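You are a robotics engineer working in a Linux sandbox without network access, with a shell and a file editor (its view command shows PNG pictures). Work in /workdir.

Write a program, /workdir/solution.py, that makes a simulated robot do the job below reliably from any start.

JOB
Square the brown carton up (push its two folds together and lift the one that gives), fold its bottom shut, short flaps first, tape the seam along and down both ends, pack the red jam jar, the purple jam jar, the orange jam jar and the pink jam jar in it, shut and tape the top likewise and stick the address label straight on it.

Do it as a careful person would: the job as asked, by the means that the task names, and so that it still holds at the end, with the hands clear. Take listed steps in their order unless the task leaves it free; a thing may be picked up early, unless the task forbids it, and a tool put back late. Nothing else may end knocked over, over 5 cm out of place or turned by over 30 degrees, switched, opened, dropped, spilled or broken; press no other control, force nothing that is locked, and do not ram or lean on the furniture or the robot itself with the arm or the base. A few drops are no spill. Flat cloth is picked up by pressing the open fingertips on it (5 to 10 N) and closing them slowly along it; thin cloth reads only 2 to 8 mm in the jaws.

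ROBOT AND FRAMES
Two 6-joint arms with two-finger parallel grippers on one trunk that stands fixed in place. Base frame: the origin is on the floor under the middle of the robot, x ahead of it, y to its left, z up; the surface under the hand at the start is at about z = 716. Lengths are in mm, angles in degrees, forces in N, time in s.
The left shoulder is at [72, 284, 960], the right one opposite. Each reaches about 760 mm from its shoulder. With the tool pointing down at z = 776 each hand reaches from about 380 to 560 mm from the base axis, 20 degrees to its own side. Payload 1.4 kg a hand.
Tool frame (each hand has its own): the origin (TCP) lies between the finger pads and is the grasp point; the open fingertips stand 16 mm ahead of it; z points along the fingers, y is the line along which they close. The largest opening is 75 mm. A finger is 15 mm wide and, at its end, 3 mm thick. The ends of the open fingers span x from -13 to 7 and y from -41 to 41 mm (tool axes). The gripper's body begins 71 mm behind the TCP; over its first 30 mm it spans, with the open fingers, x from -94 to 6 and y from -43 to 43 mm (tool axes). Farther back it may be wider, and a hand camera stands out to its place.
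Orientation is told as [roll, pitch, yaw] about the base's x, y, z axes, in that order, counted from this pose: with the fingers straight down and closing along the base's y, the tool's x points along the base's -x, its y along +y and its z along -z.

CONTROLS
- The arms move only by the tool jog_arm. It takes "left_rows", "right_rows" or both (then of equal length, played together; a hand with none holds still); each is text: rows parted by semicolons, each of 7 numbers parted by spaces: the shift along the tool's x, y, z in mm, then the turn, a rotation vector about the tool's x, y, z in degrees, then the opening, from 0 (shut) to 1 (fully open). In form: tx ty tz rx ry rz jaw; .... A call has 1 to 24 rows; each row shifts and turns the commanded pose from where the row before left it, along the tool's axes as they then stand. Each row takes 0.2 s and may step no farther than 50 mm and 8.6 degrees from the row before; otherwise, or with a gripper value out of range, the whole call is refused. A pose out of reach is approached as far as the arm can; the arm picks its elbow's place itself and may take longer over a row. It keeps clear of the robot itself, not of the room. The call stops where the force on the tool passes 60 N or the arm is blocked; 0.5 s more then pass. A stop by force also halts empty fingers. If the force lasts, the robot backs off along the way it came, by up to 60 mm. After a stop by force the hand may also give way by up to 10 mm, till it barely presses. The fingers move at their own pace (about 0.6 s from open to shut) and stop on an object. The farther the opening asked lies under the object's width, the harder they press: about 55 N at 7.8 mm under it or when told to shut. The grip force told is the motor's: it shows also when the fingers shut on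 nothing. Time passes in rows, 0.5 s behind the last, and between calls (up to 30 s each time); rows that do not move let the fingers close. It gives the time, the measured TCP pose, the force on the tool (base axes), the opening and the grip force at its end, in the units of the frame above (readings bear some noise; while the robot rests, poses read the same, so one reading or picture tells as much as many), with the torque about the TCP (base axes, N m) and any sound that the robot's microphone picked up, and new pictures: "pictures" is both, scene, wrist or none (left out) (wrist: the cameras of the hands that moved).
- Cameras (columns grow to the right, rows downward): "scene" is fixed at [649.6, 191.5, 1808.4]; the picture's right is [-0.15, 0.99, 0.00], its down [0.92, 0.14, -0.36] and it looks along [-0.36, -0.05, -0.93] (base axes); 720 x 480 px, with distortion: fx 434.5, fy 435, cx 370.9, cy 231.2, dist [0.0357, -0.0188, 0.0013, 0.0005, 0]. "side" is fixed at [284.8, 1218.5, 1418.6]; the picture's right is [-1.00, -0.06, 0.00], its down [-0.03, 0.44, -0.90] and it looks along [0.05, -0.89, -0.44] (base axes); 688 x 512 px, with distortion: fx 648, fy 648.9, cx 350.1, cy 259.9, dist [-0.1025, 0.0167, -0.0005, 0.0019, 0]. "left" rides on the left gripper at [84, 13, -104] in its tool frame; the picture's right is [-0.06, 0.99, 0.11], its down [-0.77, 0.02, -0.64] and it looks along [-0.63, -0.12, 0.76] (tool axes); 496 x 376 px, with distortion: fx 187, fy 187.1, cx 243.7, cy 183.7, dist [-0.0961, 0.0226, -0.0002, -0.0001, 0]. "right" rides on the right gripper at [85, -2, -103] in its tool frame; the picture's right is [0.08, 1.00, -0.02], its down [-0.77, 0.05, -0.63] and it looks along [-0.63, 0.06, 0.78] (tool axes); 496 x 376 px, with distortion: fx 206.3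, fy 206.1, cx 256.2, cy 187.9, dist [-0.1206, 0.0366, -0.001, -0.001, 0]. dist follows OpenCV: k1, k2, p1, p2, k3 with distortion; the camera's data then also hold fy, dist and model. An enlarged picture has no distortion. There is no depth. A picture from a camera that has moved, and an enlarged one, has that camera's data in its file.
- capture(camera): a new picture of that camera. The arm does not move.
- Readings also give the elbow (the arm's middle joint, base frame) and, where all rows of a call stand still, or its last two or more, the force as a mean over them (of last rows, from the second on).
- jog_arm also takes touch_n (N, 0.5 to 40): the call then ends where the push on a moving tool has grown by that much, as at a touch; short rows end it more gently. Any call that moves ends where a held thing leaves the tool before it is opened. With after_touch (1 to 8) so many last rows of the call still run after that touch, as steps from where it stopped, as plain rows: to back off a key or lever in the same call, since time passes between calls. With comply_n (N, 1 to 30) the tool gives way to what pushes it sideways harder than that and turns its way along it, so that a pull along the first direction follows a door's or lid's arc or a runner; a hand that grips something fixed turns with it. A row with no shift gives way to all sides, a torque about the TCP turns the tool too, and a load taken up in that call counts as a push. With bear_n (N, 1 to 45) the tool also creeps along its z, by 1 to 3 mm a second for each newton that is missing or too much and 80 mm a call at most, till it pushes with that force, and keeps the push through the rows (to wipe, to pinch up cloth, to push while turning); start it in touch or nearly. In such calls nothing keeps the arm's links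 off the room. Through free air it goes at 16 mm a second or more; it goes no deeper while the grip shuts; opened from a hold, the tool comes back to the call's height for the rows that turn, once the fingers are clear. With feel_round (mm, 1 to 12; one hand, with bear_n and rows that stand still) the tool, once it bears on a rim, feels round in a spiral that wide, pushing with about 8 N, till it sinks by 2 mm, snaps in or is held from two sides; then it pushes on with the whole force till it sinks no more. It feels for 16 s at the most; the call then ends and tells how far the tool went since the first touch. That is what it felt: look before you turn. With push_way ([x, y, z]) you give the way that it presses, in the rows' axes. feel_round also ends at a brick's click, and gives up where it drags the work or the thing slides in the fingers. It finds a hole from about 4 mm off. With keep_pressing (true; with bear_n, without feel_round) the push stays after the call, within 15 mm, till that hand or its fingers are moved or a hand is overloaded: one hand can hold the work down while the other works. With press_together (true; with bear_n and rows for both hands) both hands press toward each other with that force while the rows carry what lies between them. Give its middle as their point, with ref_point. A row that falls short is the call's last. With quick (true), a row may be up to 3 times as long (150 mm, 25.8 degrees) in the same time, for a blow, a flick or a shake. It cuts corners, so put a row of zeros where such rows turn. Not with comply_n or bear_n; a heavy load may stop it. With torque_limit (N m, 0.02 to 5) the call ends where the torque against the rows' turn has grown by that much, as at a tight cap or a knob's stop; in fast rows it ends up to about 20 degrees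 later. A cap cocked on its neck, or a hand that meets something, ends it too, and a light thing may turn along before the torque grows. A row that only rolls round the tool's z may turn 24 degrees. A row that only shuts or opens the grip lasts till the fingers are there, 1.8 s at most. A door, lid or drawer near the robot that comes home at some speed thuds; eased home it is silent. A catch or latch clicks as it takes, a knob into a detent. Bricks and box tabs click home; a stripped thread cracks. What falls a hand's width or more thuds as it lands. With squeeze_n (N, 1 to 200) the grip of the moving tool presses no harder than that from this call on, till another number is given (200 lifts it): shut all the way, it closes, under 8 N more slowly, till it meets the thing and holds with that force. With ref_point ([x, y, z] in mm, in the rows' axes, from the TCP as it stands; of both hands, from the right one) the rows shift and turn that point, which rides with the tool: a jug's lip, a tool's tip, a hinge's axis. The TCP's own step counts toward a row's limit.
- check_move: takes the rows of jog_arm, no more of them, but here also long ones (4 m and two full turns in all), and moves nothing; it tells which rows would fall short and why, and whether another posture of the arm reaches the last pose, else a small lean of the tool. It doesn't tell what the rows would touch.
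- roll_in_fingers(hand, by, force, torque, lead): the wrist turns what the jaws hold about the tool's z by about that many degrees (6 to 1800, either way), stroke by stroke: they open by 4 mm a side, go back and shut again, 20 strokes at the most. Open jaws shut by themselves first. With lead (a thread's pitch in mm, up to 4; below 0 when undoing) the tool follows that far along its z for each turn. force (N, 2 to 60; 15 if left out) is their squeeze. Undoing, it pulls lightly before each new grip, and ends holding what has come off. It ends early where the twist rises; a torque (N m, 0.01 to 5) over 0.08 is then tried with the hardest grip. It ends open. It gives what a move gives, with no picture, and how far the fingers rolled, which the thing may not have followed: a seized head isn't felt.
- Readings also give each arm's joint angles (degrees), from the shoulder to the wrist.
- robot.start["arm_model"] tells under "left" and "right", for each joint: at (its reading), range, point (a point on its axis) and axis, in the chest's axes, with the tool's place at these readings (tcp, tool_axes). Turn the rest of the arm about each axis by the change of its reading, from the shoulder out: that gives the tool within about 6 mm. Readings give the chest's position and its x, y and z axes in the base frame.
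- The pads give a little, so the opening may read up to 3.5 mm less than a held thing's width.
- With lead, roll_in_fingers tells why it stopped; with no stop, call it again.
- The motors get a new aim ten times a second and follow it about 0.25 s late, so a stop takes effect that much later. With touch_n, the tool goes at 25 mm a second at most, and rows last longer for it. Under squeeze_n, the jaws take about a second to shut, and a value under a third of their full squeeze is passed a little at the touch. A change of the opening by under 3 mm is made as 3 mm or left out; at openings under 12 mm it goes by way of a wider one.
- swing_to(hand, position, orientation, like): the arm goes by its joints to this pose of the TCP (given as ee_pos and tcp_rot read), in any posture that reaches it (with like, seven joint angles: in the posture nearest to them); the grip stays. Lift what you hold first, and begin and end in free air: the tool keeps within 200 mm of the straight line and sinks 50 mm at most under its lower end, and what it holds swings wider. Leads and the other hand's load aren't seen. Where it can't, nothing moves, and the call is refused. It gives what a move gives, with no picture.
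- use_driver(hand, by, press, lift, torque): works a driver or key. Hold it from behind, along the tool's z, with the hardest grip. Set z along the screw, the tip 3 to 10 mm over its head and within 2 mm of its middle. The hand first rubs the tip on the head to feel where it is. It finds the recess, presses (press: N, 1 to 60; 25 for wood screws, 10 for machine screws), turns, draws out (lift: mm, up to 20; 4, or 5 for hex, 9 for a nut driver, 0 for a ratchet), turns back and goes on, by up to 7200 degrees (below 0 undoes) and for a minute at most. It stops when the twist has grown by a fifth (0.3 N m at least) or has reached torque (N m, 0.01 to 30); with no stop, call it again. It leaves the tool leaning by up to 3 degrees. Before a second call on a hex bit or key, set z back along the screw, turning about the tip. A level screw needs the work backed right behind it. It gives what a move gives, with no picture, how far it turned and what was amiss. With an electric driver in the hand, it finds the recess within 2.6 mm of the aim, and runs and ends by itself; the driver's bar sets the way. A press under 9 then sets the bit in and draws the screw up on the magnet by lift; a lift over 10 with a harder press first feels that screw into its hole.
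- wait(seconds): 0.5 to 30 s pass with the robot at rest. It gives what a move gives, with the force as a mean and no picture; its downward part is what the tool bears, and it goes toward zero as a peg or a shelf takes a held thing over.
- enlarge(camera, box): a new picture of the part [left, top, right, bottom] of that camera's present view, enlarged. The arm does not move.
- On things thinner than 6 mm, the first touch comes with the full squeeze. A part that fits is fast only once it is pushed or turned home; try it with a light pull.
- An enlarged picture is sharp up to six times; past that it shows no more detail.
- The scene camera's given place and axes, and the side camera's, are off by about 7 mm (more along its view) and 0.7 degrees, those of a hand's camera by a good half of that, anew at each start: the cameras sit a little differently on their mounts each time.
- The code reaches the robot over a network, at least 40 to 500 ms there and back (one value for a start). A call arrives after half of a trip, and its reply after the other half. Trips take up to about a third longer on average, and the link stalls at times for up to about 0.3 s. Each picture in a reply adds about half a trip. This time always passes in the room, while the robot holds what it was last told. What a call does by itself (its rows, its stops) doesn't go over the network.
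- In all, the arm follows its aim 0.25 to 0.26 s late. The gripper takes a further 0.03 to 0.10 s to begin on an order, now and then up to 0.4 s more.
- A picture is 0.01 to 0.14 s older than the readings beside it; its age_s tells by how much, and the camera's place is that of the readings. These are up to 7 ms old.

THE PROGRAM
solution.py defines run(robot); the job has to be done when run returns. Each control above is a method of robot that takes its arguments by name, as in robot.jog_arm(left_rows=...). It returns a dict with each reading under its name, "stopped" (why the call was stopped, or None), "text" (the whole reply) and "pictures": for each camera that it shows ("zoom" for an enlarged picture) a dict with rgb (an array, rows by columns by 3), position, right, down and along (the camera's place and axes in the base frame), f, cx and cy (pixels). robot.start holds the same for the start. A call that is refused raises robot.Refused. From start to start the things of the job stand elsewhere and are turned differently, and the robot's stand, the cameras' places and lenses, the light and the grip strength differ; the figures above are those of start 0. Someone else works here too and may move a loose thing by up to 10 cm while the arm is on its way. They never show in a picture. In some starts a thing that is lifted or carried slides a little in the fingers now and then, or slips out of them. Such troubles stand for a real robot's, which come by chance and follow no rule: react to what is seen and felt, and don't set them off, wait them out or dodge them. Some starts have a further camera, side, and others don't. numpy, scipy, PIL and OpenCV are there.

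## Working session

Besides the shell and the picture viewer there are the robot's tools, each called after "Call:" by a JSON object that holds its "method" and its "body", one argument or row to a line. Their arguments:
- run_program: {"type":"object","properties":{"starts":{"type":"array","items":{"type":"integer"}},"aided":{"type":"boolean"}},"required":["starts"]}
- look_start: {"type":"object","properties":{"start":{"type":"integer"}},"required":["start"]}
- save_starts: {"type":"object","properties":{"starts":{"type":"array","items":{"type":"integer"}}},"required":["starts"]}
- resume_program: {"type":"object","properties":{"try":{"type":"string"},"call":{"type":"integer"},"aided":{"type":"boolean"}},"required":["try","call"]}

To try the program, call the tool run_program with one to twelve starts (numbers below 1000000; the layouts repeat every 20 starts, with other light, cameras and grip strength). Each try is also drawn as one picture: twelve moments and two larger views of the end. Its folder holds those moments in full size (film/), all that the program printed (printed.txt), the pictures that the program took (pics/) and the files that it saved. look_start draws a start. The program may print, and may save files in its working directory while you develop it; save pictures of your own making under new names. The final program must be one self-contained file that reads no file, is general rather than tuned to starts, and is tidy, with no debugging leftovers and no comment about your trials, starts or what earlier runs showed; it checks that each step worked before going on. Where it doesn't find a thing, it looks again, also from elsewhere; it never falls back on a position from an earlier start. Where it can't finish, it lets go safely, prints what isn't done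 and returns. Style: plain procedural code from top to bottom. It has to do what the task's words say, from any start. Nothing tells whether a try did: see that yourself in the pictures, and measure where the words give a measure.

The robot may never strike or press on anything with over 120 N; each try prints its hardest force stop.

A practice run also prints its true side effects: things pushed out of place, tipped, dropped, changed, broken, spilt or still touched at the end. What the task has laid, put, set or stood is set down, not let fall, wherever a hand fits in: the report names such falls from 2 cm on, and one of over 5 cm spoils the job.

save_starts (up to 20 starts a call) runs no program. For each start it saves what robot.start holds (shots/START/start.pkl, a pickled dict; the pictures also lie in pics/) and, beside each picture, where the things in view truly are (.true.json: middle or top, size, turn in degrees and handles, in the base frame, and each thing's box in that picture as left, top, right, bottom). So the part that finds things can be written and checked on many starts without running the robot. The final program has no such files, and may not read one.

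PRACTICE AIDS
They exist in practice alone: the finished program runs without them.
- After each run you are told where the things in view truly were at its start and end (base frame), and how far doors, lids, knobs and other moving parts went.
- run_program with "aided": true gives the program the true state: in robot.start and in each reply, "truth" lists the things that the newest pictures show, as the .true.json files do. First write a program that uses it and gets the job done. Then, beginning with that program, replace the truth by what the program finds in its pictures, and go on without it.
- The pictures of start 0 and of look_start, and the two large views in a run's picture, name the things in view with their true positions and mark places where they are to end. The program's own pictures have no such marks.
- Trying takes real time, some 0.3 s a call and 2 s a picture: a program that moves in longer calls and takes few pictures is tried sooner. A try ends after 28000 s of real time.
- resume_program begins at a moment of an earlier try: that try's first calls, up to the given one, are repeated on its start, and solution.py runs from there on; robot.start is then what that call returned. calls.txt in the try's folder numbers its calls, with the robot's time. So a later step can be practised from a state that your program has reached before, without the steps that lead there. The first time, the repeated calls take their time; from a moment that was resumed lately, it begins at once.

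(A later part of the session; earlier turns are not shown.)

```bash
cd /workdir && cat src/g_fold.py
```

```text
# ---------------------------------------------------------------- standing the carton up

# A standing carton's frame lies at its middle, with x along the seam, away from the robot. The flaps that are up count as the top ones.
ON_FLAPS, ON_BOTTOM, HALF_BULK, PINCH_HIGH = HALF_HIGH + FLAP, HALF_HIGH + CARD, vec(104, 79, 125), 102


def resting(middle, turned, skew, below, above):
    """The numbers of a carton with its middle at a place."""
    numbers = np.r_[0, 0, 0, turned, skew, np.full(4, below), above]
    numbers[PLACE] = middle - carton_slabs(numbers)[0][:4].mean(axis=0)
    return numbers


def carton_frame():
    return carton_slabs(S["carton"])[0][:4].mean(axis=0), about(2, S["carton"][YAW])


def see_standing(robot, cameras=HANDS, free=None, others=()):
    taped = S["carton"][BOTTOM][0] > 45
    doubt = np.r_[20, 20, 1.0 * taped, 10, 1.5 * taped, 0, 1 if taped else 12, np.zeros(4), np.full(4, 4)]
    see_carton(robot, doubt, cameras, cameras if free is None else free, others)
    return carton_frame()


def watch_carton(robot, hands=HANDS):
    swing(robot, **{hand: watching(hand, carton_frame()[0]) for hand in hands})


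def flap_pinch(hand, end, slant, jaw, skew=90.0):
    """A hand's fingers astride the upright short flap at the far (1) or the near (-1) end, slanting in from the hand's side."""
    side, A = (1 if hand == "left" else -1), about(2, 90 - skew)
    point = end * HALF_LONG * X + side * 15 * A[:, 1] + PINCH_HIGH * UP
    return [hold(hand, point, A @ lean(-side * Y, slant, side * Y), jaw, at=0 * X)]


def pinch_flap(robot, hand):
    grip(robot, **{hand: 0.0})
    if opening(hand) < 1.0:
        raise Trouble("the flap was missed")


SLANTS = (52, 60, 44, 68, 36)


def uprighting(hand, askew):
    """The frames through which the carton goes from lying to standing, told by the short wall that a hand holds.
    A pinch that comes askew by some degrees first turns the carton on the table."""
    wall, W, _ = (part[3 if hand == "left" else 1] for part in carton_slabs(S["carton"]))
    B = np.column_stack([W[:, 2], -W[:, 0], -W[:, 1]]) @ about(1, askew)
    wall, (goal, E) = wall - PINCH_HIGH * (W[:, 1] + B[:, 2]), lying(S["spot"] - (0, 0, 10), ON_FLAPS)
    frames = [(wall + HALF_LONG * B[:, 0], B)]
    for part in np.linspace(0, 1, 13):
        A = from_rotvec(rotvec(E @ B.T) * part) @ B
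        middle = wall + (goal - HALF_LONG * E[:, 0] - wall) * part + HALF_LONG * A[:, 0]
        middle[2] = S["table"] + np.interp(part, (0, 0.5, 1), (8, 25, 16)) + np.abs(A[2]) @ HALF_BULK
        frames.append((middle, A))
    return frames + [(middle - 14 * UP, A)]


def stand_up(robot):
    """Takes the squared carton by a bottom flap and stands it on its top flaps."""
    def merit(option):
        hand, slant, askew = option
        frames, bulk = uprighting(hand, askew)[::2], grid(*np.linspace(-HALF_BULK, HALF_BULK, 5).T, [0])
        gap = min(room(carried(*frame, bulk), None, ("carton",))[1:].min() for frame in frames)
        return min(ease([moved(frame, flap_pinch(hand, -1, slant, 0.8))[0] for frame in frames]), 20) + min(gap, 10) / 2 - askew / 3

    hand, slant, askew = max([(hand, slant, askew) for hand in HANDS[::-1] for slant in SLANTS for askew in range(0, 30, 5)], key=merit)
    log("pinch", hand, slant, askew, round(merit((hand, slant, askew)) + askew / 3))  #DEV
    around, pinch = (flap_pinch(hand, -1, slant, jaw) for jaw in (0.8, 0.0))
    swing(robot, **{other(hand): aside(other(hand))})
    approach(robot, uprighting(hand, askew)[0], shifted(around, 0, 70), lambda robot: see_lying(robot) and uprighting(hand, askew)[0])
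    frames = uprighting(hand, askew)
    work(robot, frames[0], shifted(around, 0, 70), around)
    pinch_flap(robot, hand)
    peek(robot, "pinched")  #DEV
    work(robot, ROOM, *[moved(frame, pinch) for frame in frames[1:]], step=15)
    peek(robot, "stood")  #DEV
    grip(robot, **{hand: 0.8})
    work(robot, frames[-1], shifted(around, 30 * UP, 45))
    side = 1 if hand == "left" else -1
    note_carton(resting(lying(S["spot"], ON_FLAPS)[0], (S["spot"][2] - 6 - 6 * side, 90, 0), 94 - 6 * side, 0, -17 * vec(1 + side, 0, 1 - side, 0)))


def wall_clamp(x, z, squeeze, out=0.0, bearing=0.0):
    """Fingertips on both long walls, between which the carton can swing."""
    return opposed(hold("left", vec(x, 78.5 + out, z), lean(vec(0.3, -1, 0), 48, -X), 0.0, UP * bearing),
                   hold("right", vec(x, -78.5 - out, z), lean(vec(0.3, 1, 0), 48, -X), 0.0, UP * bearing), squeeze)


def move_by_flaps(robot, goal):
    """Takes the open carton by both short flaps, squares it and stands it at a goal."""
    frame, skew = carton_frame(), S["carton"][SKEW]
    grasps = [(hand, end, easiest(SLANTS, lambda slant: [moved(at, flap_pinch(hand, end, slant, 0.8, skew)) for at in (frame, goal)]))
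              for hand, end in zip(HANDS, (1, -1))]

    def pinches(jaw, skew):
        return sum((flap_pinch(*grasp, jaw, skew) for grasp in grasps), [])

    frame = approach(robot, frame, shifted(pinches(0.8, skew), 35 * UP, 45), see_standing)
    work(robot, frame, pinches(0.8, skew))
    grip(robot, 0.0, 0.0)
    peek(robot, "both")  #DEV
    work(robot, ROOM, moved(frame, shifted(pinches(0.0, skew), 10 * UP)), moved(goal, shifted(pinches(0.0, 90 - 0.8 * (skew - 90)), 10 * UP)),
         moved(goal, shifted(pinches(0.0, 90), 10 * UP) + pinches(0.0, 90)), degrees=4)
    peek(robot, "trued")  #DEV
    grip(robot, 0.6, 0.6)
    work(robot, goal, shifted(pinches(0.6, 90), 35 * UP, 45))


def move_by_walls(robot, goal):
    reach(robot, carton_frame(), wall_clamp(0, 30, 0, 40))
    work(robot, carton_frame(), wall_clamp(0, 10, 0, 15), wall_clamp(0, 10, 0), wall_clamp(0, 10, 7))
    work(robot, goal, wall_clamp(0, 10, 7), wall_clamp(0, 10, 7), wall_clamp(0, 10, 0), wall_clamp(0, 30, 0, 40))


def set_right(robot):
    """Stands the carton square on the spot where it is worked on, aiming past the spot if it stays behind."""
    lead = np.zeros(3)
    for moves in range(5):
        watch_carton(robot)
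        middle, upright = see_standing(robot)[0], flap(NEAR) < 10
        miss = S["spot"] - (*middle[:2], S["carton"][YAW])
        off = max(norm(miss[:2]) / 16, abs(miss[2]) / 5, upright * abs(S["carton"][SKEW] - 90) / 3)
        if off < (1 if upright else 1.5) + max(moves - 2, 0) / 2:
            return
        lead = np.clip(lead + 0.7 * miss * (moves > 0), (-25, -25, -20), (25, 25, 20))
        (move_by_flaps if upright else move_by_walls)(robot, lying(S["spot"] + lead, middle[2] - S["table"]))
        note_carton(resting(vec(*S["spot"][:2], middle[2]), (S["spot"][2], 90, 0), 90, S["carton"][BOTTOM][0], S["carton"][TOP]))
    raise Trouble("the carton does not stand square")


# ---------------------------------------------------------------- folding

ALL = LEFT, FAR, RIGHT, NEAR = [0, 1, 2, 3]
SHORT_HINGE = 44.4
ELASTIC = 14.0      # degrees that a flap folds before its crease yields


def flap_push(hand, hinge, out, angle, radius, R, force, jaw=0.0, at=FINGERTIP):
    """A finger on the outside of a flap that is folded in by an angle."""
    along, normal = UP * cos(angle) - out * sin(angle), out * cos(angle) + UP * sin(angle)
    return hold(hand, hinge + along * radius + normal * 3 + UP * 2 * sin(angle), R, jaw, -force * normal, at)


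def pushing(one, push):
    return (*one[:4], push, one[5])


def bearing_down(one):
    """A hold whose push is turned a little downward, so that the carton neither tips nor slides."""
    level, down = one[4] * (1, 1, 0), -one[4][2]
    return pushing(one, unit(level) * max(norm(level) - down / 4, 0) - UP * (down + norm(level) / 4))


def far_pinch(jaw, force=0.0):
    return hold("left", vec(HALF_LONG, 10, SHORT_HINGE + 58), lean(-Y, 28, Y), jaw, -UP * force)


def near_folder(angle, force, radius=66, jaw=0.0):
    return flap_push("right", vec(-HALF_LONG, -14, SHORT_HINGE), -X, angle, radius, lean(vec(1, 0.4, 0), 35, -Y), force, jaw, vec(0, -39 * jaw, 16))


def near_holder(angle, force, jaw=0.55):
    """The right hand with one finger on the near short flap and the other before the near wall, which keeps the carton from sliding."""
    return near_folder(angle, force, 28, jaw)


def far_folder(angle, force, radius=66):
    """The open left hand with one finger on the far short flap."""
    return bearing_down(flap_push("left", vec(HALF_LONG, 10, SHORT_HINGE), X, angle, radius, lean(-Y, 28, Y), force, 1.0, vec(0, 40, 16)))


def both_holder(force):
    """The open left hand with a finger on each short flap."""
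    return hold("left", vec(0, 10, SHORT_HINGE + 2), lean(-Y, 28, Y), 1.0, -UP * force)


def right_bender(angle, jaw, force=0.0):
    """The right hand's fingers astride the near end of the right long flap, turning with it."""
    A = about(0, -angle)
    return [hold("right", vec(-77, -HALF_SHORT, HALF_HIGH) + 54 * A[:, 2], A @ lean(X, 60, -X), jaw, -UP * force, 0 * X)]


def right_finger(angle, force, radius, x=0.0, roll=0.0):
    way = vec(0.3, 1, 0)
    return bearing_down(flap_push("right", vec(x, -HALF_SHORT, HALF_HIGH), -Y, angle, radius, lean(way, 39, way) @ about(2, roll), force))


def right_folder(angle, force):
    """The right hand on the right long flap, rolled so that its camera passes the left hand."""
    return right_finger(angle, force, np.interp(angle, (50, 90), (60, 50)), roll=20)


def left_folder(angle, force):
    return flap_push("left", vec(0, HALF_SHORT, HALF_HIGH), Y, angle, np.interp(angle, (-30, 10, 90), (52, 57, 53)), lean(-Y, 37, -X), force)


def seam_holder(force, angle=90.0, radius=87):
    """The right hand's fingers over the edge of the right long flap; when it is shut, they lie across the seam."""
    return [right_finger(angle, force, radius, 30)]


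def side_holder(force):
    return [right_finger(90, force, 27)]


def spreaders(angle, force):
    """Fingertips inside both long flaps, which they bend outward by an angle; under force, one that leans in is bent farther."""
    beyond = np.maximum(flap(ALL), 0) / 0.7 * (force > 0) - flap(ALL)
    return opposed(*[flap_push(hand, vec(0, side * HALF_SHORT, HALF_HIGH), -side * Y, angle + beyond[which], 55, lean(-side * Y, 12, -X), 0)
                     for hand, side, which in (("left", 1, LEFT), ("right", -1, RIGHT))], -force)


def sprung(angles):
    """Where flaps come to rest after they have been folded to some angles."""
    return np.minimum(angles, np.maximum(0.7 * (angles - ELASTIC), 0))


def flap(which):
    return S["carton"][TOP][which]


def with_flap(which, angle):
    numbers = S["carton"].copy()
    numbers[TOP][which] = angle
    return numbers


def note_flap(which, angle):
    note_carton(with_flap(which, angle))


def see_flaps(robot):
    """Finds where each flap has come to rest after the hands have let go."""
    watch_carton(robot)
    see_standing(robot, others=[with_flap(ALL, sprung(flap(ALL)))])
    for pair in ([LEFT, RIGHT], [FAR, NEAR], [LEFT, RIGHT]):
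        see_standing(robot, others=[with_flap(pair, angles) for angles in grid(*[(angle, 0, 25, 52, 88) for angle in flap(pair)])[1:]])


def is_shut(robot):
    """Whether the flaps, all folded by now, stay down without the hands."""
    watch_carton(robot)
    see_standing(robot, others=[with_flap([LEFT, RIGHT], sprung(90))])
    return flap(ALL).min() > 75


def fold(robot, frame, anchor, folder, which, goal, force):
    """Folds a flap to an angle while the other hand holds the carton, pushing harder or softer as the flap lags or leads."""
    def pair(angle):
        pusher = folder(angle, np.interp(angle, (rest, yielding), (0, force)))
        return opposed(anchor, pushing(pusher, pusher[4] * UP), max(pusher[4] @ inward, 0))

    upright, shut, rest, yielding = folder(0, 0)[1], folder(90, 0)[1], flap(which), max(flap(which), 0) / 0.7 + ELASTIC
    inward, hinge = unit((shut - upright) * (1, 1, 0)), vec(*upright[:2], shut[2])
    angles = [rest] + [angle for angle in (24, 42, 60) if yielding < angle < goal - 15] + [goal]
    for first, last in zip(angles, angles[1:]):
        way = sweep(first, last, 4)
        note_flap(which, last)
        for _ in range(4):
            work(robot, frame, *map(pair, way))
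            finger = upright - lag_of(frame, folder(0, 0)) + lag_of(frame, anchor) * (1, 1, 0) - hinge
            lag = wrap(last - atan(finger @ inward, finger[2]))
            tell_fold(robot, frame, pair(last)[::-1], last, force, lag)  #DEV
            force, way = np.clip(force + lag * (0.08 + 0.12 * sin(last) ** 2), 2, 10), [last]
            if lag < 9:
                break
        note_flap(which, np.clip(last - lag, rest, 100))
        if not -22 < lag < 16:
            raise Trouble("the flap does not fold")


def spread_long_flaps(robot):
    """Bends the long flaps outward, since one that leans in catches the jars and the edges of the short flaps."""
    inside = spreaders(-22, 0)
    frame = approach(robot, carton_frame(), shifted(inside, 60 * UP), see_standing)
    work(robot, frame, inside, spreaders(0, 0), spreaders(14, 6), spreaders(22, 6), spreaders(22, 6), spreaders(0, 0), inside, shifted(inside, 60 * UP), step=8)
    note_flap([LEFT, RIGHT], np.minimum(flap([LEFT, RIGHT]) - 6, 0))
    peek(robot, "spread")  #DEV


def open_wide(robot):
    """Spreads the open carton's long flaps if one of them leans in."""
    watch_carton(robot)
    see_standing(robot, others=[with_flap(which, angle) for which in (LEFT, RIGHT) for angle in (18, 36)])
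    if flap([LEFT, RIGHT]).max() > 6:
        spread_long_flaps(robot)


def crease_near_flap(robot):
    """Holds the carton by the far short flap, folds the near one and lets both go."""
    ready = [far_pinch(0.7)] + shifted([near_folder(flap(NEAR), 0)], -30 * X)
    frame = approach(robot, carton_frame(), shifted(ready, 55 * UP), see_standing)
    work(robot, frame, ready)
    pinch_flap(robot, "left")
    fold(robot, frame, far_pinch(0.0, 6), near_folder, NEAR, 92, 5)
    work(robot, frame, [near_folder(80, 1), near_folder(65, 0)], shifted([near_folder(55, 0), near_folder(55, 0, 25)], vec(-8, 0, 10)), [far_pinch(0.0)], step=8)
    grip(robot, 1.0)
    note_flap(NEAR, sprung(flap(NEAR)))


def fold_short_flaps(robot):
    """Holds the carton by the near short flap and folds the far one. The open left hand is left holding both down."""
    ready = shifted([far_folder(flap(FAR), 0)], 10 * X) + shifted([near_holder(60, 0, 0.85)], vec(-11, 0, 7))
    if flap(NEAR) < 40 and flap(FAR) < 15:
        crease_near_flap(robot)
    else:
        approach(robot, carton_frame(), shifted(ready, 70 * UP), see_standing)
    frame, radius = carton_frame(), 62
    home_in(robot, frame, ready)
    work(robot, frame, [near_holder(65, 0, 0.85), near_holder(75, 3, 0.85), near_holder(90, 6, 0.85), near_holder(90, 6)], step=8)
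    peek(robot, "near")  #DEV
    if lag_of(frame, near_holder(90, 0))[2] < -30:
        raise Trouble("the near flap is not held down")
    note_flap(NEAR, 90)
    fold(robot, frame, near_holder(90, 6), far_folder, FAR, 90, 4.5)
    for tries_left in (3, 2, 1, 0):
        frame = see_standing(robot, ())
        off = abs(lag_of(frame, both_holder(0))[0])
        log("off", round(lag_of(frame, both_holder(0))[0]))  #DEV
        if off < 6.5:
            break
        if off > 25 or not tries_left:
            raise Trouble("the fingers do not come down on both short flaps")
        work(robot, frame, [far_folder(angle, 0) for angle in (80, 60, 45)], [far_folder(angle, max(angle - 55, 0) / 10, radius) for angle in sweep(45, 90)])
        radius -= lag_of(frame, both_holder(0))[0]
    work(robot, frame, [both_holder(4), both_holder(6), near_holder(90, 2), near_holder(90, 0)], shifted([near_holder(90, 0)], vec(-30, 0, 110)))
    peek(robot, "short")  #DEV


def bend_long_flap(robot, frame):
    """Breaks the right long flap's stiff crease by turning it between the fingers, which does not shove the carton."""
    reach(robot, frame, shifted(right_bender(flap(RIGHT), 0.6), 0, 60))
    work(robot, frame, right_bender(flap(RIGHT), 0.6))
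    pinch_flap(robot, "right")
    work(robot, frame, *[right_bender(angle, 0.0, 5) for angle in sweep(flap(RIGHT), 46)], right_bender(26, 0.0), degrees=4)
    grip(robot, right=0.5)
    work(robot, frame, shifted(right_bender(26, 0.5), 0, 60))
    note_flap(RIGHT, sprung(46))
    peek(robot, "bent")  #DEV


def trap_short_flaps(robot):
    """Folds the right long flap over the short ones while the left hand draws out from under it."""
    before = frame = see_standing(robot, ("right",))
    if flap(RIGHT) < 16:
        bend_long_flap(robot, frame)
        frame = see_standing(robot, ())
    # A carton that has slid is held down harder.
    down = -UP * np.interp(norm(frame[0] - before[0]), (5, 12), (6.5, 10))
    reach(robot, frame, shifted([right_folder(flap(RIGHT), 0)], vec(0, -30, 30)))
    work(robot, frame, shifted([right_folder(flap(RIGHT), 0)], -15 * Y))
    holding = shifted([both_holder(0)], -lag_of(frame, both_holder(0)) * X)
    fold(robot, frame, pushing(*holding, down), right_folder, RIGHT, 66, 6.8)
    work(robot, frame, [pushing(*holding, down), pushing(right_folder(66, 0), -12 * UP)])
    work(robot, frame, shifted(holding, vec(0, 22, 54)), shifted(holding, vec(0, 60, 120)), shifted([left_folder(flap(LEFT), 0)], vec(0, 40, 60)),
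         [pushing(right_folder(angle, 0), -12 * UP) for angle in (68, 76, 90)], step=15)
    peek(robot, "out")  #DEV


def hold_seam(robot):
    """Moves the right hand from its long flap to the seam, where it holds both, and takes the left hand away."""
    frame, radius = see_standing(robot, ()), 91
    for _ in range(3):
        work(robot, frame, *[shifted([right_folder(angle, 0)], UP * (90 - angle) / 3) for angle in (75, 60, 45)], shifted(seam_holder(0, 45), 8 * UP),
             *[seam_holder((angle - 50) / 8, angle, radius) for angle in sweep(50, 90)], seam_holder(16, 90, radius))
        _, short, low = lag_of(frame, *seam_holder(0))
        log("seam", round(short), round(low))  #DEV
        if abs(short) < 6 and max(abs(low), abs(lag_of(frame, left_folder(90, 0))[2])) < 12:
            return work(robot, frame, seam_holder(16) + [left_folder(90, 0)], shifted([left_folder(90, 0)], vec(0, 60, 70)), step=15)
        work(robot, frame, seam_holder(0), shifted(seam_holder(0, 75), 5 * UP))
        radius += np.clip(short, -8, 8)
    raise Trouble("the long flaps do not lie flat")


def fold_flaps(robot):
    """Folds the short flaps, and the long ones over them. The right hand is left holding the seam shut."""
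    if flap(RIGHT) < 40:
        fold_short_flaps(robot)
        trap_short_flaps(robot)
    else:
        approach(robot, carton_frame(), shifted([left_folder(flap(LEFT), 0), right_folder(45, 0)], 25 * UP, 45), see_standing)
        work(robot, carton_frame(), [pushing(right_folder(angle, 0), (45 - angle) / 4.5 * UP) for angle in sweep(45, 90)])
    frame = carton_frame()
    log("flat", fm(lag_of(frame, right_folder(90, 0))))  #DEV
    if (np.abs(lag_of(frame, right_folder(90, 0)))[1:] > (18, 12)).any():
        raise Trouble("the long flap has slipped from the finger")
    note_flap([FAR, RIGHT, NEAR], 90)
    frame = see_standing(robot, ("left",))
    reach(robot, frame, shifted([left_folder(flap(LEFT), 0)], vec(0, 40, 60)))
    work(robot, frame, shifted([left_folder(flap(LEFT), 0)], 25 * Y), [right_folder(90, 14)])
    fold(robot, frame, right_folder(90, 14), left_folder, LEFT, 88, 7.8 if abs(flap(LEFT)) < 20 else 4)
    work(robot, frame, [left_folder(90, 11), right_folder(90, 9)])
    note_flap(ALL, 90)
    robot.wait(seconds=6)
    hold_seam(robot)
    peek(robot, "held", ("scene", "left"))  #DEV
```

```bash
cd /workdir && cat src/b_motion.py src/k_job.py
```

```text
def pose(hand):
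    return forward(hand, posture(hand))


def fingertip(hand, at=FINGERTIP):
    p, R = pose(hand)
    return p + R @ at


def opening(hand):
    return S["reading"][hand + "_finger_gap"]


# ---------------------------------------------------------------- moving

def strides(hand, track, step, degrees):
    """How many rows each piece of a track of joint angles needs."""
    p, R = forward(hand, track[:, :6])
    turned = np.degrees(np.arccos(np.clip(((R[1:] * R[:-1]).sum(axis=(1, 2)) - 1) / 2, -1, 1)))
    return np.maximum(norm(np.diff(p, axis=0)) / step, turned / degrees)


def between(track, places):
    return np.column_stack([np.interp(places, range(len(track)), column) for column in track.T])


def allowance(hand, q):
    """What to add to true joint angles to have the motors' aims."""
    return give(hand, q, *S["load"][hand][1:]) - misread(hand, q)


def in_rows(tracks):
    """Tracks cut into steps that fit a row, each with the motors' aims put before it."""
    full = {}
    for hand, track in tracks.items():
        track = np.vstack([S["aim"][hand], track])
        motors = np.clip(track[:, :6] + allowance(hand, track[:, :6]), LOWEST, HIGHEST)
        full[hand] = np.column_stack([np.vstack([S["sent"][hand], motors[1:]]), track])
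    counts = np.ceil(np.max([strides(hand, track, 48, 8.3) for hand, track in full.items()], axis=0) + 1e-6)
    places = np.concatenate([i + np.arange(1, n + 1) / n for i, n in enumerate(counts)])
    check_tracks(full)  #DEV
    return {hand: between(track, places) for hand, track in full.items()}


def play(robot, tracks, or_less=False):
    """Plays tracks of true joint angles and openings. It goes on past a few rows that fall only a little short."""
    shortfall = 0.0
    while min(map(len, tracks.values())):
        tracks = in_rows(tracks)
        done, stop, missed = send(robot, {hand: np.array_split(track, math.ceil(len(track) / 24))[0] for hand, track in tracks.items()})
        shortfall += missed
        if shortfall > 40 and not or_less:
            raise Trouble(stop)
        if shortfall > 40:
            return
        tracks = {hand: track[done:, 6:] for hand, track in tracks.items()}


def send(robot, tracks):
    """Makes one call and keeps count of where the motors were sent. Tells how many rows ran, what stopped them, and how badly."""
    rows = {}
    for hand, track in tracks.items():
        p, R = forward(hand, np.vstack([S["sent"][hand], track[:, :6]]))
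        steps = [(*(p[i + 1] - p[i]) @ R[i], *rotvec(R[i].T @ R[i + 1]), jaw) for i, jaw in enumerate(track[:, 12])]
        rows[hand + "_rows"] = ";".join(" ".join("%.4f" % number for number in step) for step in steps)
    S["reading"] = reply = robot.jog_arm(**rows)
    S["heard"] += re.findall(r"\w+", reply.get("heard") or "")
    short = {hand: reply[key] for hand in HANDS for key in reply if key.startswith(hand + " hand out of reach")}
    stop, missed = reply["stopped"] or " ".join(short.values()), math.inf if reply["stopped"] else 4.0 * len(short)
    row = re.search(r"row (\d+)", stop)
    for hand, track in tracks.items():
        track = track[:max(int(row.group(1)), 1)] if row else track
        (a, b), (A, B) = forward(hand, np.vstack([S["sent"][hand], track[:, :6]])[-2:])
        S["sent"][hand], S["aim"][hand] = np.split(track[-1], [6])
        missing = re.search(r"short by ([\d.]+) mm and ([\d.]+)", short.get(hand, ""))
        if missing:
            length, angle = map(float, missing.groups())
            S["sent"][hand] = joints(hand, b + unit(a - b) * length, B @ turn(rotvec(B.T @ A), angle))
            missed += length + angle
        if "measured one" in stop:
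            S["sent"][hand] = motor_angles(hand)
        S["unsure"][hand] += 1
        if missing or reply["stopped"]:
            S["unsure"][hand] = math.inf
            take_aim(hand, track[-1, 12])
    after_call(reply)  #DEV
    return len(track), stop, missed


def take_aim(hand, jaw):
    """Goes on from where the motors were last sent."""
    S["aim"][hand] = np.r_[S["sent"][hand] - allowance(hand, S["sent"][hand]), jaw]


def renew_aim(robot, hand):
    """Tells an arm in free air its whole pose, since after many calls or a stop the count of its steps is no longer exact."""
    (origin, tilt), (p, R) = S["base"][hand], forward(hand, S["sent"][hand])
    orientation = Rotation.from_matrix(tilt.T @ R @ DOWN_POSE).as_euler("xyz", degrees=True)
    was = [fingertip(one) for one in (hand, other(hand))]  #DEV
    try:
        S["reading"] = robot.swing_to(hand=hand, position=(BASE[hand] + (p - origin) @ tilt).tolist(), orientation=orientation.tolist(),
                                      like=S["reading"][hand + "_joint angles"])
        log("   renew", hand[0], S["unsure"][hand], *[fm(fingertip(one) - p, 1) for one, p in zip((hand, other(hand)), was)])  #DEV
        S["unsure"][hand] = 0
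    except robot.Refused as refusal:
        print("The %s arm keeps its count for now: %s" % (hand, refusal))


def named(left, right):
    return {hand: part for hand, part in zip(HANDS, (left, right)) if part is not None}


def off_beam(hand, q, jaw):
    return box_gap(balls(hand, np.array([q, q + allowance(hand, q)]), jaw or 0.0), *beam(hand)).min(axis=0) / 2 - 1


def arms_gap(postures):
    """The room between the arms as their control reckons it; it lets the hands themselves come close."""
    one, two = (balls(hand, q + allowance(hand, q), jaw) - (*S["base"][hand][0] - BASE[hand], 0) for hand, q, jaw in postures)
    return np.minimum(balls_gap(one[..., ARM, :], two[..., LIMB, :]), balls_gap(one[..., LIMB, :], two[..., ARM, :]))


def off_arm(hand, q, jaw, beside):
    return arms_gap([(hand, q, jaw or 0.0), (other(hand), beside[:6], beside[6])]) / 2 - 7


def leaned_off(R, wanted):
    """Tool axes near R at which nothing that is wanted is below zero."""
    nudges = np.array([about(k, angle) for k, angle in ((0, 0.1), (1, 0.1), (2, 0.1), (2, 0))])
    for _ in range(40):
        lack = (np.minimum(wanted(nudges @ R), 0) ** 2).sum(axis=1)
        if lack[3] < 0.5:
            break
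        R = turn(lack[3] - lack[:3], 1.0) @ R
    leaned(DEV["hand"], _)  #DEV
    return R


def state_of(hand, way, beside=None):
    """Joint angles and opening for a waypoint (position, axes, opening); an opening of None stays as it is.
    The tool leans about its fingertips where it has to, to keep off the beam and off the other arm in a given state."""
    jaw = S["aim"][hand][6] if way[2] is None else way[2]

    def solved(R):
        return np.clip(joints(hand, way[0] + (way[1] - R) @ FINGERTIP, R), LOWEST - 4, HIGHEST + 4)

    def wanted(R):
        q = solved(R)
        apart = [] if beside is None or hand in S["taken"] else [off_arm(hand, q, jaw, beside)]
        return np.column_stack([off_beam(hand, q, jaw), *apart])

    DEV["hand"] = hand  #DEV
    return np.r_[solved(leaned_off(way[1], wanted)), jaw]


def move(robot, left=None, right=None, step=15.0, degrees=6.0, or_less=False):
    """Moves the hands together along straight lines through their waypoints."""
    ways = {hand: way if isinstance(way, list) else [way] for hand, way in named(left, right).items()}
    states, starts, tracks = dict(S["aim"]), dict(S["aim"]), {hand: [] for hand in ways}
    for i in range(max(map(len, ways.values()))):
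        pairs = {}
        for hand, way in ways.items():
            p, R, jaw = way[min(i, len(way) - 1)]
            pairs[hand] = np.array([starts[hand], state_of(hand, (p, R, starts[hand][6] if jaw is None else jaw))])
            starts[hand] = pairs[hand][1]
        n = math.ceil(max(strides(hand, pair, step, degrees)[0] for hand, pair in pairs.items()) + 1e-6)
        for k, (hand, pair) in itertools.product(np.arange(1, n + 1) / n, pairs.items()):
            (a, b), (A, B) = forward(hand, pair[:, :6])
            states[hand] = state_of(hand, (a + (b - a) * k, A @ from_rotvec(rotvec(A.T @ B) * k), pair[1, 6]), states[other(hand)])
            tracks[hand].append(states[hand])
    play(robot, tracks, or_less)


def grip(robot, left=None, right=None):
    play(robot, {hand: [np.r_[S["aim"][hand][:6], jaw]] for hand, jaw in named(left, right).items()})


def beam(hand):
    """A box round the robot's beam, both where it is and where an arm's control takes it to be."""
    shift = S["base"][hand][0] - BASE[hand] if hand else 0 * X
    return BEAM[0] + shift / 2, np.eye(3), BEAM[1] + np.abs(shift) / 2


def from_beam(hand):
    """The shift that takes a hand well away from the beam."""
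    return max(35 - box_gap(balls(hand, posture(hand)), *beam(hand)), 0) * X


def room(spheres, hand=None, but=()):
    """The distances from balls to the table, the robot's beam and each known thing."""
    boxes = [beam(hand)] + [box for name, parts in S["things"].items() if name not in but for box in parts]
    return np.array([(spheres[..., 2] - spheres[..., 3]).min(axis=-1) - S["table"]] + [box_gap(spheres, *box) for box in boxes])


def stays_clear(gaps, spheres, distance=22):
    """Whether a way keeps a good distance from everything, except near ends that lie closer."""
    gone = np.r_[0, np.cumsum(norm(np.diff(spheres[..., :3], axis=0)).max(axis=1))]
    asked = np.minimum(np.minimum(gaps[..., :1] + gone / 8, gaps[..., -1:] + (gone[-1] - gone) / 8) - 3, distance)
    return (gaps >= asked).all()


def route(hand, start, goal, beside=None, distance=22):
    """Postures between which the arm can swing freely from start to goal, or None."""
    jaw = max(start[6], goal[6])

    def gaps(spheres):
        return room(spheres, hand) if beside is None else np.vstack([room(spheres, hand), balls_gap(spheres, beside) - 15])

    def free(a, b):
        spheres = balls(hand, np.linspace(a, b, 3 + int(np.abs(b - a).max() / 2))[:, :6], jaw)
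        return stays_clear(gaps(spheres), spheres, distance)

    if free(start, goal):
        return np.array([start, goal])
    chance = np.random.default_rng(0)
    nodes = start + (goal - start) * chance.uniform(-0.3, 1.3, (500, 1)).clip(0, 1)
    nodes[:, :6] += chance.normal(size=(500, 6)) * chance.uniform(3, 35, (500, 1))
    p, R = forward(hand, np.array([start, goal])[:, :6])
    nodes[:8, :6] = np.vstack([joints(hand, p + UP * rise, R) for rise in (40, 80, 130, 200)])
    nodes[8:10, :6] = [(end[0], 10, 70, 60, 90, end[5]) for end in (start, goal)]
    kept = (margin(nodes[:, :6]) > 5) & (gaps(balls(hand, nodes[:, :6], jaw)).min(axis=0) > distance)
    nodes, plain = np.vstack([start, goal, nodes[kept][:200]]), 2 + kept[:10].sum()
    length = norm((nodes[:, None] - nodes)[..., :6] * vec(1.5, 1.5, 1.2, 1, 1, 0.7)) + 10
    length[:plain, :plain] *= 0.6
    cost, paths, offers = {0: 0.0}, {0: [0]}, np.full(length.shape, np.inf)
    offers[0, 2:] = (length[0] + 1.5 * length[1])[2:]
    for _ in range(1200):
        i, j = np.unravel_index(offers.argmin(), offers.shape)
        if np.isinf(offers[i, j]):
            break
        offers[i, j] = np.inf
        if free(nodes[i], nodes[j]):
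            cost[j], paths[j] = cost[i] + length[i, j], paths[i] + [j]
            if free(nodes[j], goal):
                return nodes[paths[j] + [1]]
            offers[j] = cost[j] + length[j] + 1.5 * length[1]
            offers[:, [1, *paths]] = np.inf
    return route(hand, start, goal, beside, distance - 12) if distance > 0 else None


def follow(robot, routes, step):
    """Plays routes of equal length at an even pace."""
    spent = np.r_[0, np.cumsum(np.max([strides(h, r, step, 7.5) for h, r in routes.items()], axis=0) + 1e-6)]
    places = np.interp(np.linspace(0, spent[-1], 1 + math.ceil(spent[-1]))[1:], spent, range(len(spent)))
    play(robot, {hand: between(track, places) for hand, track in routes.items()})
    for hand in routes:
        if S["unsure"][hand] > 15:
            renew_aim(robot, hand)


def evenly(postures):
    gone = np.r_[0, np.cumsum(norm(np.diff(postures, axis=0)) + 1e-6)]
    return between(postures, np.interp(np.linspace(0, gone[-1], 120), gone, range(len(gone))))


def swing(robot, left=None, right=None, step=42.0):
    """Takes the hands through free air to a waypoint each, round all known things and each other."""
    goals = {hand: state_of(hand, way) for hand, way in named(left, right).items()}
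    if len(goals) == 2:
        routes = {hand: route(hand, S["aim"][hand], goal) for hand, goal in goals.items()}
        if all(found is not None for found in routes.values()):
            routes = {hand: evenly(found) for hand, found in routes.items()}
            spheres = [balls(hand, track[:, :6], track[:, 6].max()) for hand, track in routes.items()]
            if stays_clear(balls_gap(*spheres) - 15, np.concatenate(spheres, axis=1)):
                return follow(robot, routes, step)
    for order in itertools.permutations(goals):
        states, routes = dict(S["aim"]), {}
        for hand in order:
            still = states[other(hand)]
            routes[hand] = route(hand, states[hand], goals[hand], balls(other(hand), still[:6], still[6]))
            states[hand] = goals[hand]
        if all(found is not None for found in routes.values()):
            for hand in order:
                follow(robot, {hand: evenly(routes[hand])}, step)
            return
    raise Trouble("no free way for the arm")


SPARE = vec(5, 5, 14, 6, 12, 4)


def slack(q):
    """For each joint, the degrees left to its limits beyond what is kept spare."""
    return np.minimum(q - LOWEST - SPARE, HIGHEST - q - SPARE.clip(0, 8))


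def tip(hand, point, R, jaw=None, push=0 * UP, at=FINGERTIP):
    """A waypoint that puts a point of the hand at a place, pushing with a force.
    The tool leans off R if the reach or the beam needs it; a hand that carries something also leans away from the other arm."""
    def postures(R):
        q = joints(hand, point - R @ at, R)
        return q, q + give(hand, q, push, at)

    def wanted(R):
        q, asked = postures(R)
        apart = [off_arm(hand, asked, jaw, S["aim"][other(hand)]) - 2.5] if hand in S["taken"] else []
        return np.column_stack([slack(q), margin(asked + allowance(hand, asked)) - 2, off_beam(hand, asked, jaw) - 2, *apart])

    DEV["hand"] = hand  #DEV
    return (*forward(hand, postures(leaned_off(R, wanted))[1]), jaw)


def outward(hand, point):
    """Tool axes that lean away from the arm's base, the more the farther off a point is."""
    way = (point - BASE[hand]) * (1, 1, 0)
    return lean(way, np.interp(norm(way), (400, 600), (0, 30)), -way)


def aside(hand, jaw=None):
    """A waypoint beside the robot, out of the cameras' way."""
    return (*forward(hand, vec(80 if hand == "left" else -80, 0, 90, 65, 90, 0)), jaw)


def wake(robot):
    S.update(reading=robot.start, heard=[], things={}, table=718.0, failures=0, aim={}, taken={}, unsure=dict.fromkeys(HANDS, 0))
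    S["base"] = {hand: (BASE[hand], np.eye(3)) for hand in HANDS}
    S["offsets"] = {hand: np.zeros(6) for hand in HANDS}
    S["mount"] = {camera: np.zeros(6) for camera in (*HANDS, "scene")}
    S["load"] = {hand: EMPTY for hand in HANDS}
    S["sent"] = {hand: motor_angles(hand) for hand in HANDS}
    S["tint"] = {}
    for hand in HANDS:
        take_aim(hand, min(opening(hand) / 75, 1.0))


# ---------------------------------------------------------------- the job

def look_round(robot):
    """Finds all things, and chooses where the carton is to stand and the gun to lie in the meantime."""
    get_to_know_arms(robot)
    take_stock(robot)
    note_carton(S["carton"])
    S["spot"] = work_spot()
    S["park"] = gun_park()
    log("spot", fm(S["spot"]), "park", fm(S["park"]))  #DEV
    S["gun's home"] = S["gun"]


def ready_gun(robot):
    """Lays the gun out of the work's way, and so that it can be taken for taping."""
    if S["failures"]:
        right_gun(robot)
        if gun_lies_at(robot, S["park"]):
            return
    middle, A = gun_frame(S["gun"])
    nose_inward = A[:, 0] @ (middle - BASE["left"]) < 0
    take_gun(robot, nose_inward)
    lay_gun(robot, nose_inward, S["park"])


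def shut_and_tape(robot):
    tried = S["failures"] > 0
    S["taped"] = tried and S["taped"]
    if tried:
        see_flaps(robot)
        ready_gun(robot)
    if not S["taped"]:
        set_right(robot)
        if (tried or flap([LEFT, RIGHT]).max() > 4) and flap([FAR, NEAR]).min() < 8 and flap([LEFT, RIGHT]).min() > -20:
            spread_long_flaps(robot)
        fold_flaps(robot)
        tape_seam(robot)
    S["taped"] = is_shut(robot)
    if not S["taped"]:
        raise Trouble("the flaps are not shut")


def ready_carton(robot):
    set_right(robot)
    open_wide(robot)


def return_gun(robot):
    home = S["gun's home"]
    if S["failures"]:
        ready_gun(robot)
    take_gun(robot, False)
    lay_gun(robot, False, home + min(short_of_room(home), 35) * X)
    if not gun_lies_at(robot, home):
        raise Trouble("the tape gun is not back in its place")


def clear_hand(robot, hand):
    """Eases the hands off what they press on. Then one of them puts back what it carries and draws away."""
    move(robot, *[(*pose(one), None) for one in HANDS], or_less=True)
    if S["load"][hand][1].any() and opening(hand) < 8:
        let_loose(hand)
    if hand in S["taken"]:
        work(robot, ROOM, [hold(hand, fingertip(hand) + 60 * UP, pose(hand)[1])], or_less=True)
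        reach(robot, ROOM, shifted(S["taken"][hand], 40 * UP), step=22)
        work(robot, ROOM, S["taken"][hand], step=8, or_less=True)
        let_loose(hand)
    free = [hold(hand, fingertip(hand), pose(hand)[1], min(opening(hand) / 75 + 0.25, 1.0))]
    work(robot, ROOM, free, free, free, *[shifted(free, from_beam(hand) + rise * UP, 30) for rise in (40, 100)], or_less=True)


def let_go(robot):
    for hand in sorted(HANDS, key=lambda hand: hand in S["taken"]):
        for _ in range(2):
            try:
                clear_hand(robot, hand)
                break
            except (Trouble, robot.Refused) as trouble:
                print("The %s hand could not be cleared: %s." % (hand, trouble))


STEPS = [("find the things", look_round),
         ("lay the tape gun ready", ready_gun),
         ("square the carton up", square_up),
         ("stand the carton up", stand_up),
         ("shut and tape the bottom", shut_and_tape),
         ("turn the carton over", turn_over),
         ("set the carton ready", ready_carton),
         *[("pack the %s jam jar" % colour, lambda robot, colour=colour: pack_jar(robot, colour)) for colour in JAMS],
         ("shut and tape the top", shut_and_tape),
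         ("put the tape gun back", return_gun),
         ("lay the label on", lay_label),
         ("press the label down", press_label)]


def attempt(robot, name, step):
    """Tries a step a few times, letting go after each failure. Tells whether it was done."""
    for failures in range(5):
        S["failures"] = failures
        try:
            step(robot)
            return True
        except (Trouble, robot.Refused) as trouble:
            print("Could not %s: %s." % (name, trouble))
            log("TROUBLE", trouble, where(trouble))  #DEV
            let_go(robot)
    return False


def run(robot):
    robot = begin(robot)  #DEV
    wake(robot)
    undone, stuck = [], False
    for name, step in STEPS:
        log("=====", STEPS.index((name, step)), name, round(time.time() - DEV["t0"]))  #DEV
        if stuck or not attempt(robot, name, step):
            undone.append(name)
            stuck |= step is not return_gun
    print("Not done: %s." % ", ".join(undone) if undone else "The carton is packed, taped and labelled.")
    log("===== NOT DONE" if undone else "===== ALL DONE", round(time.time() - DEV["t0"]))  #DEV
```

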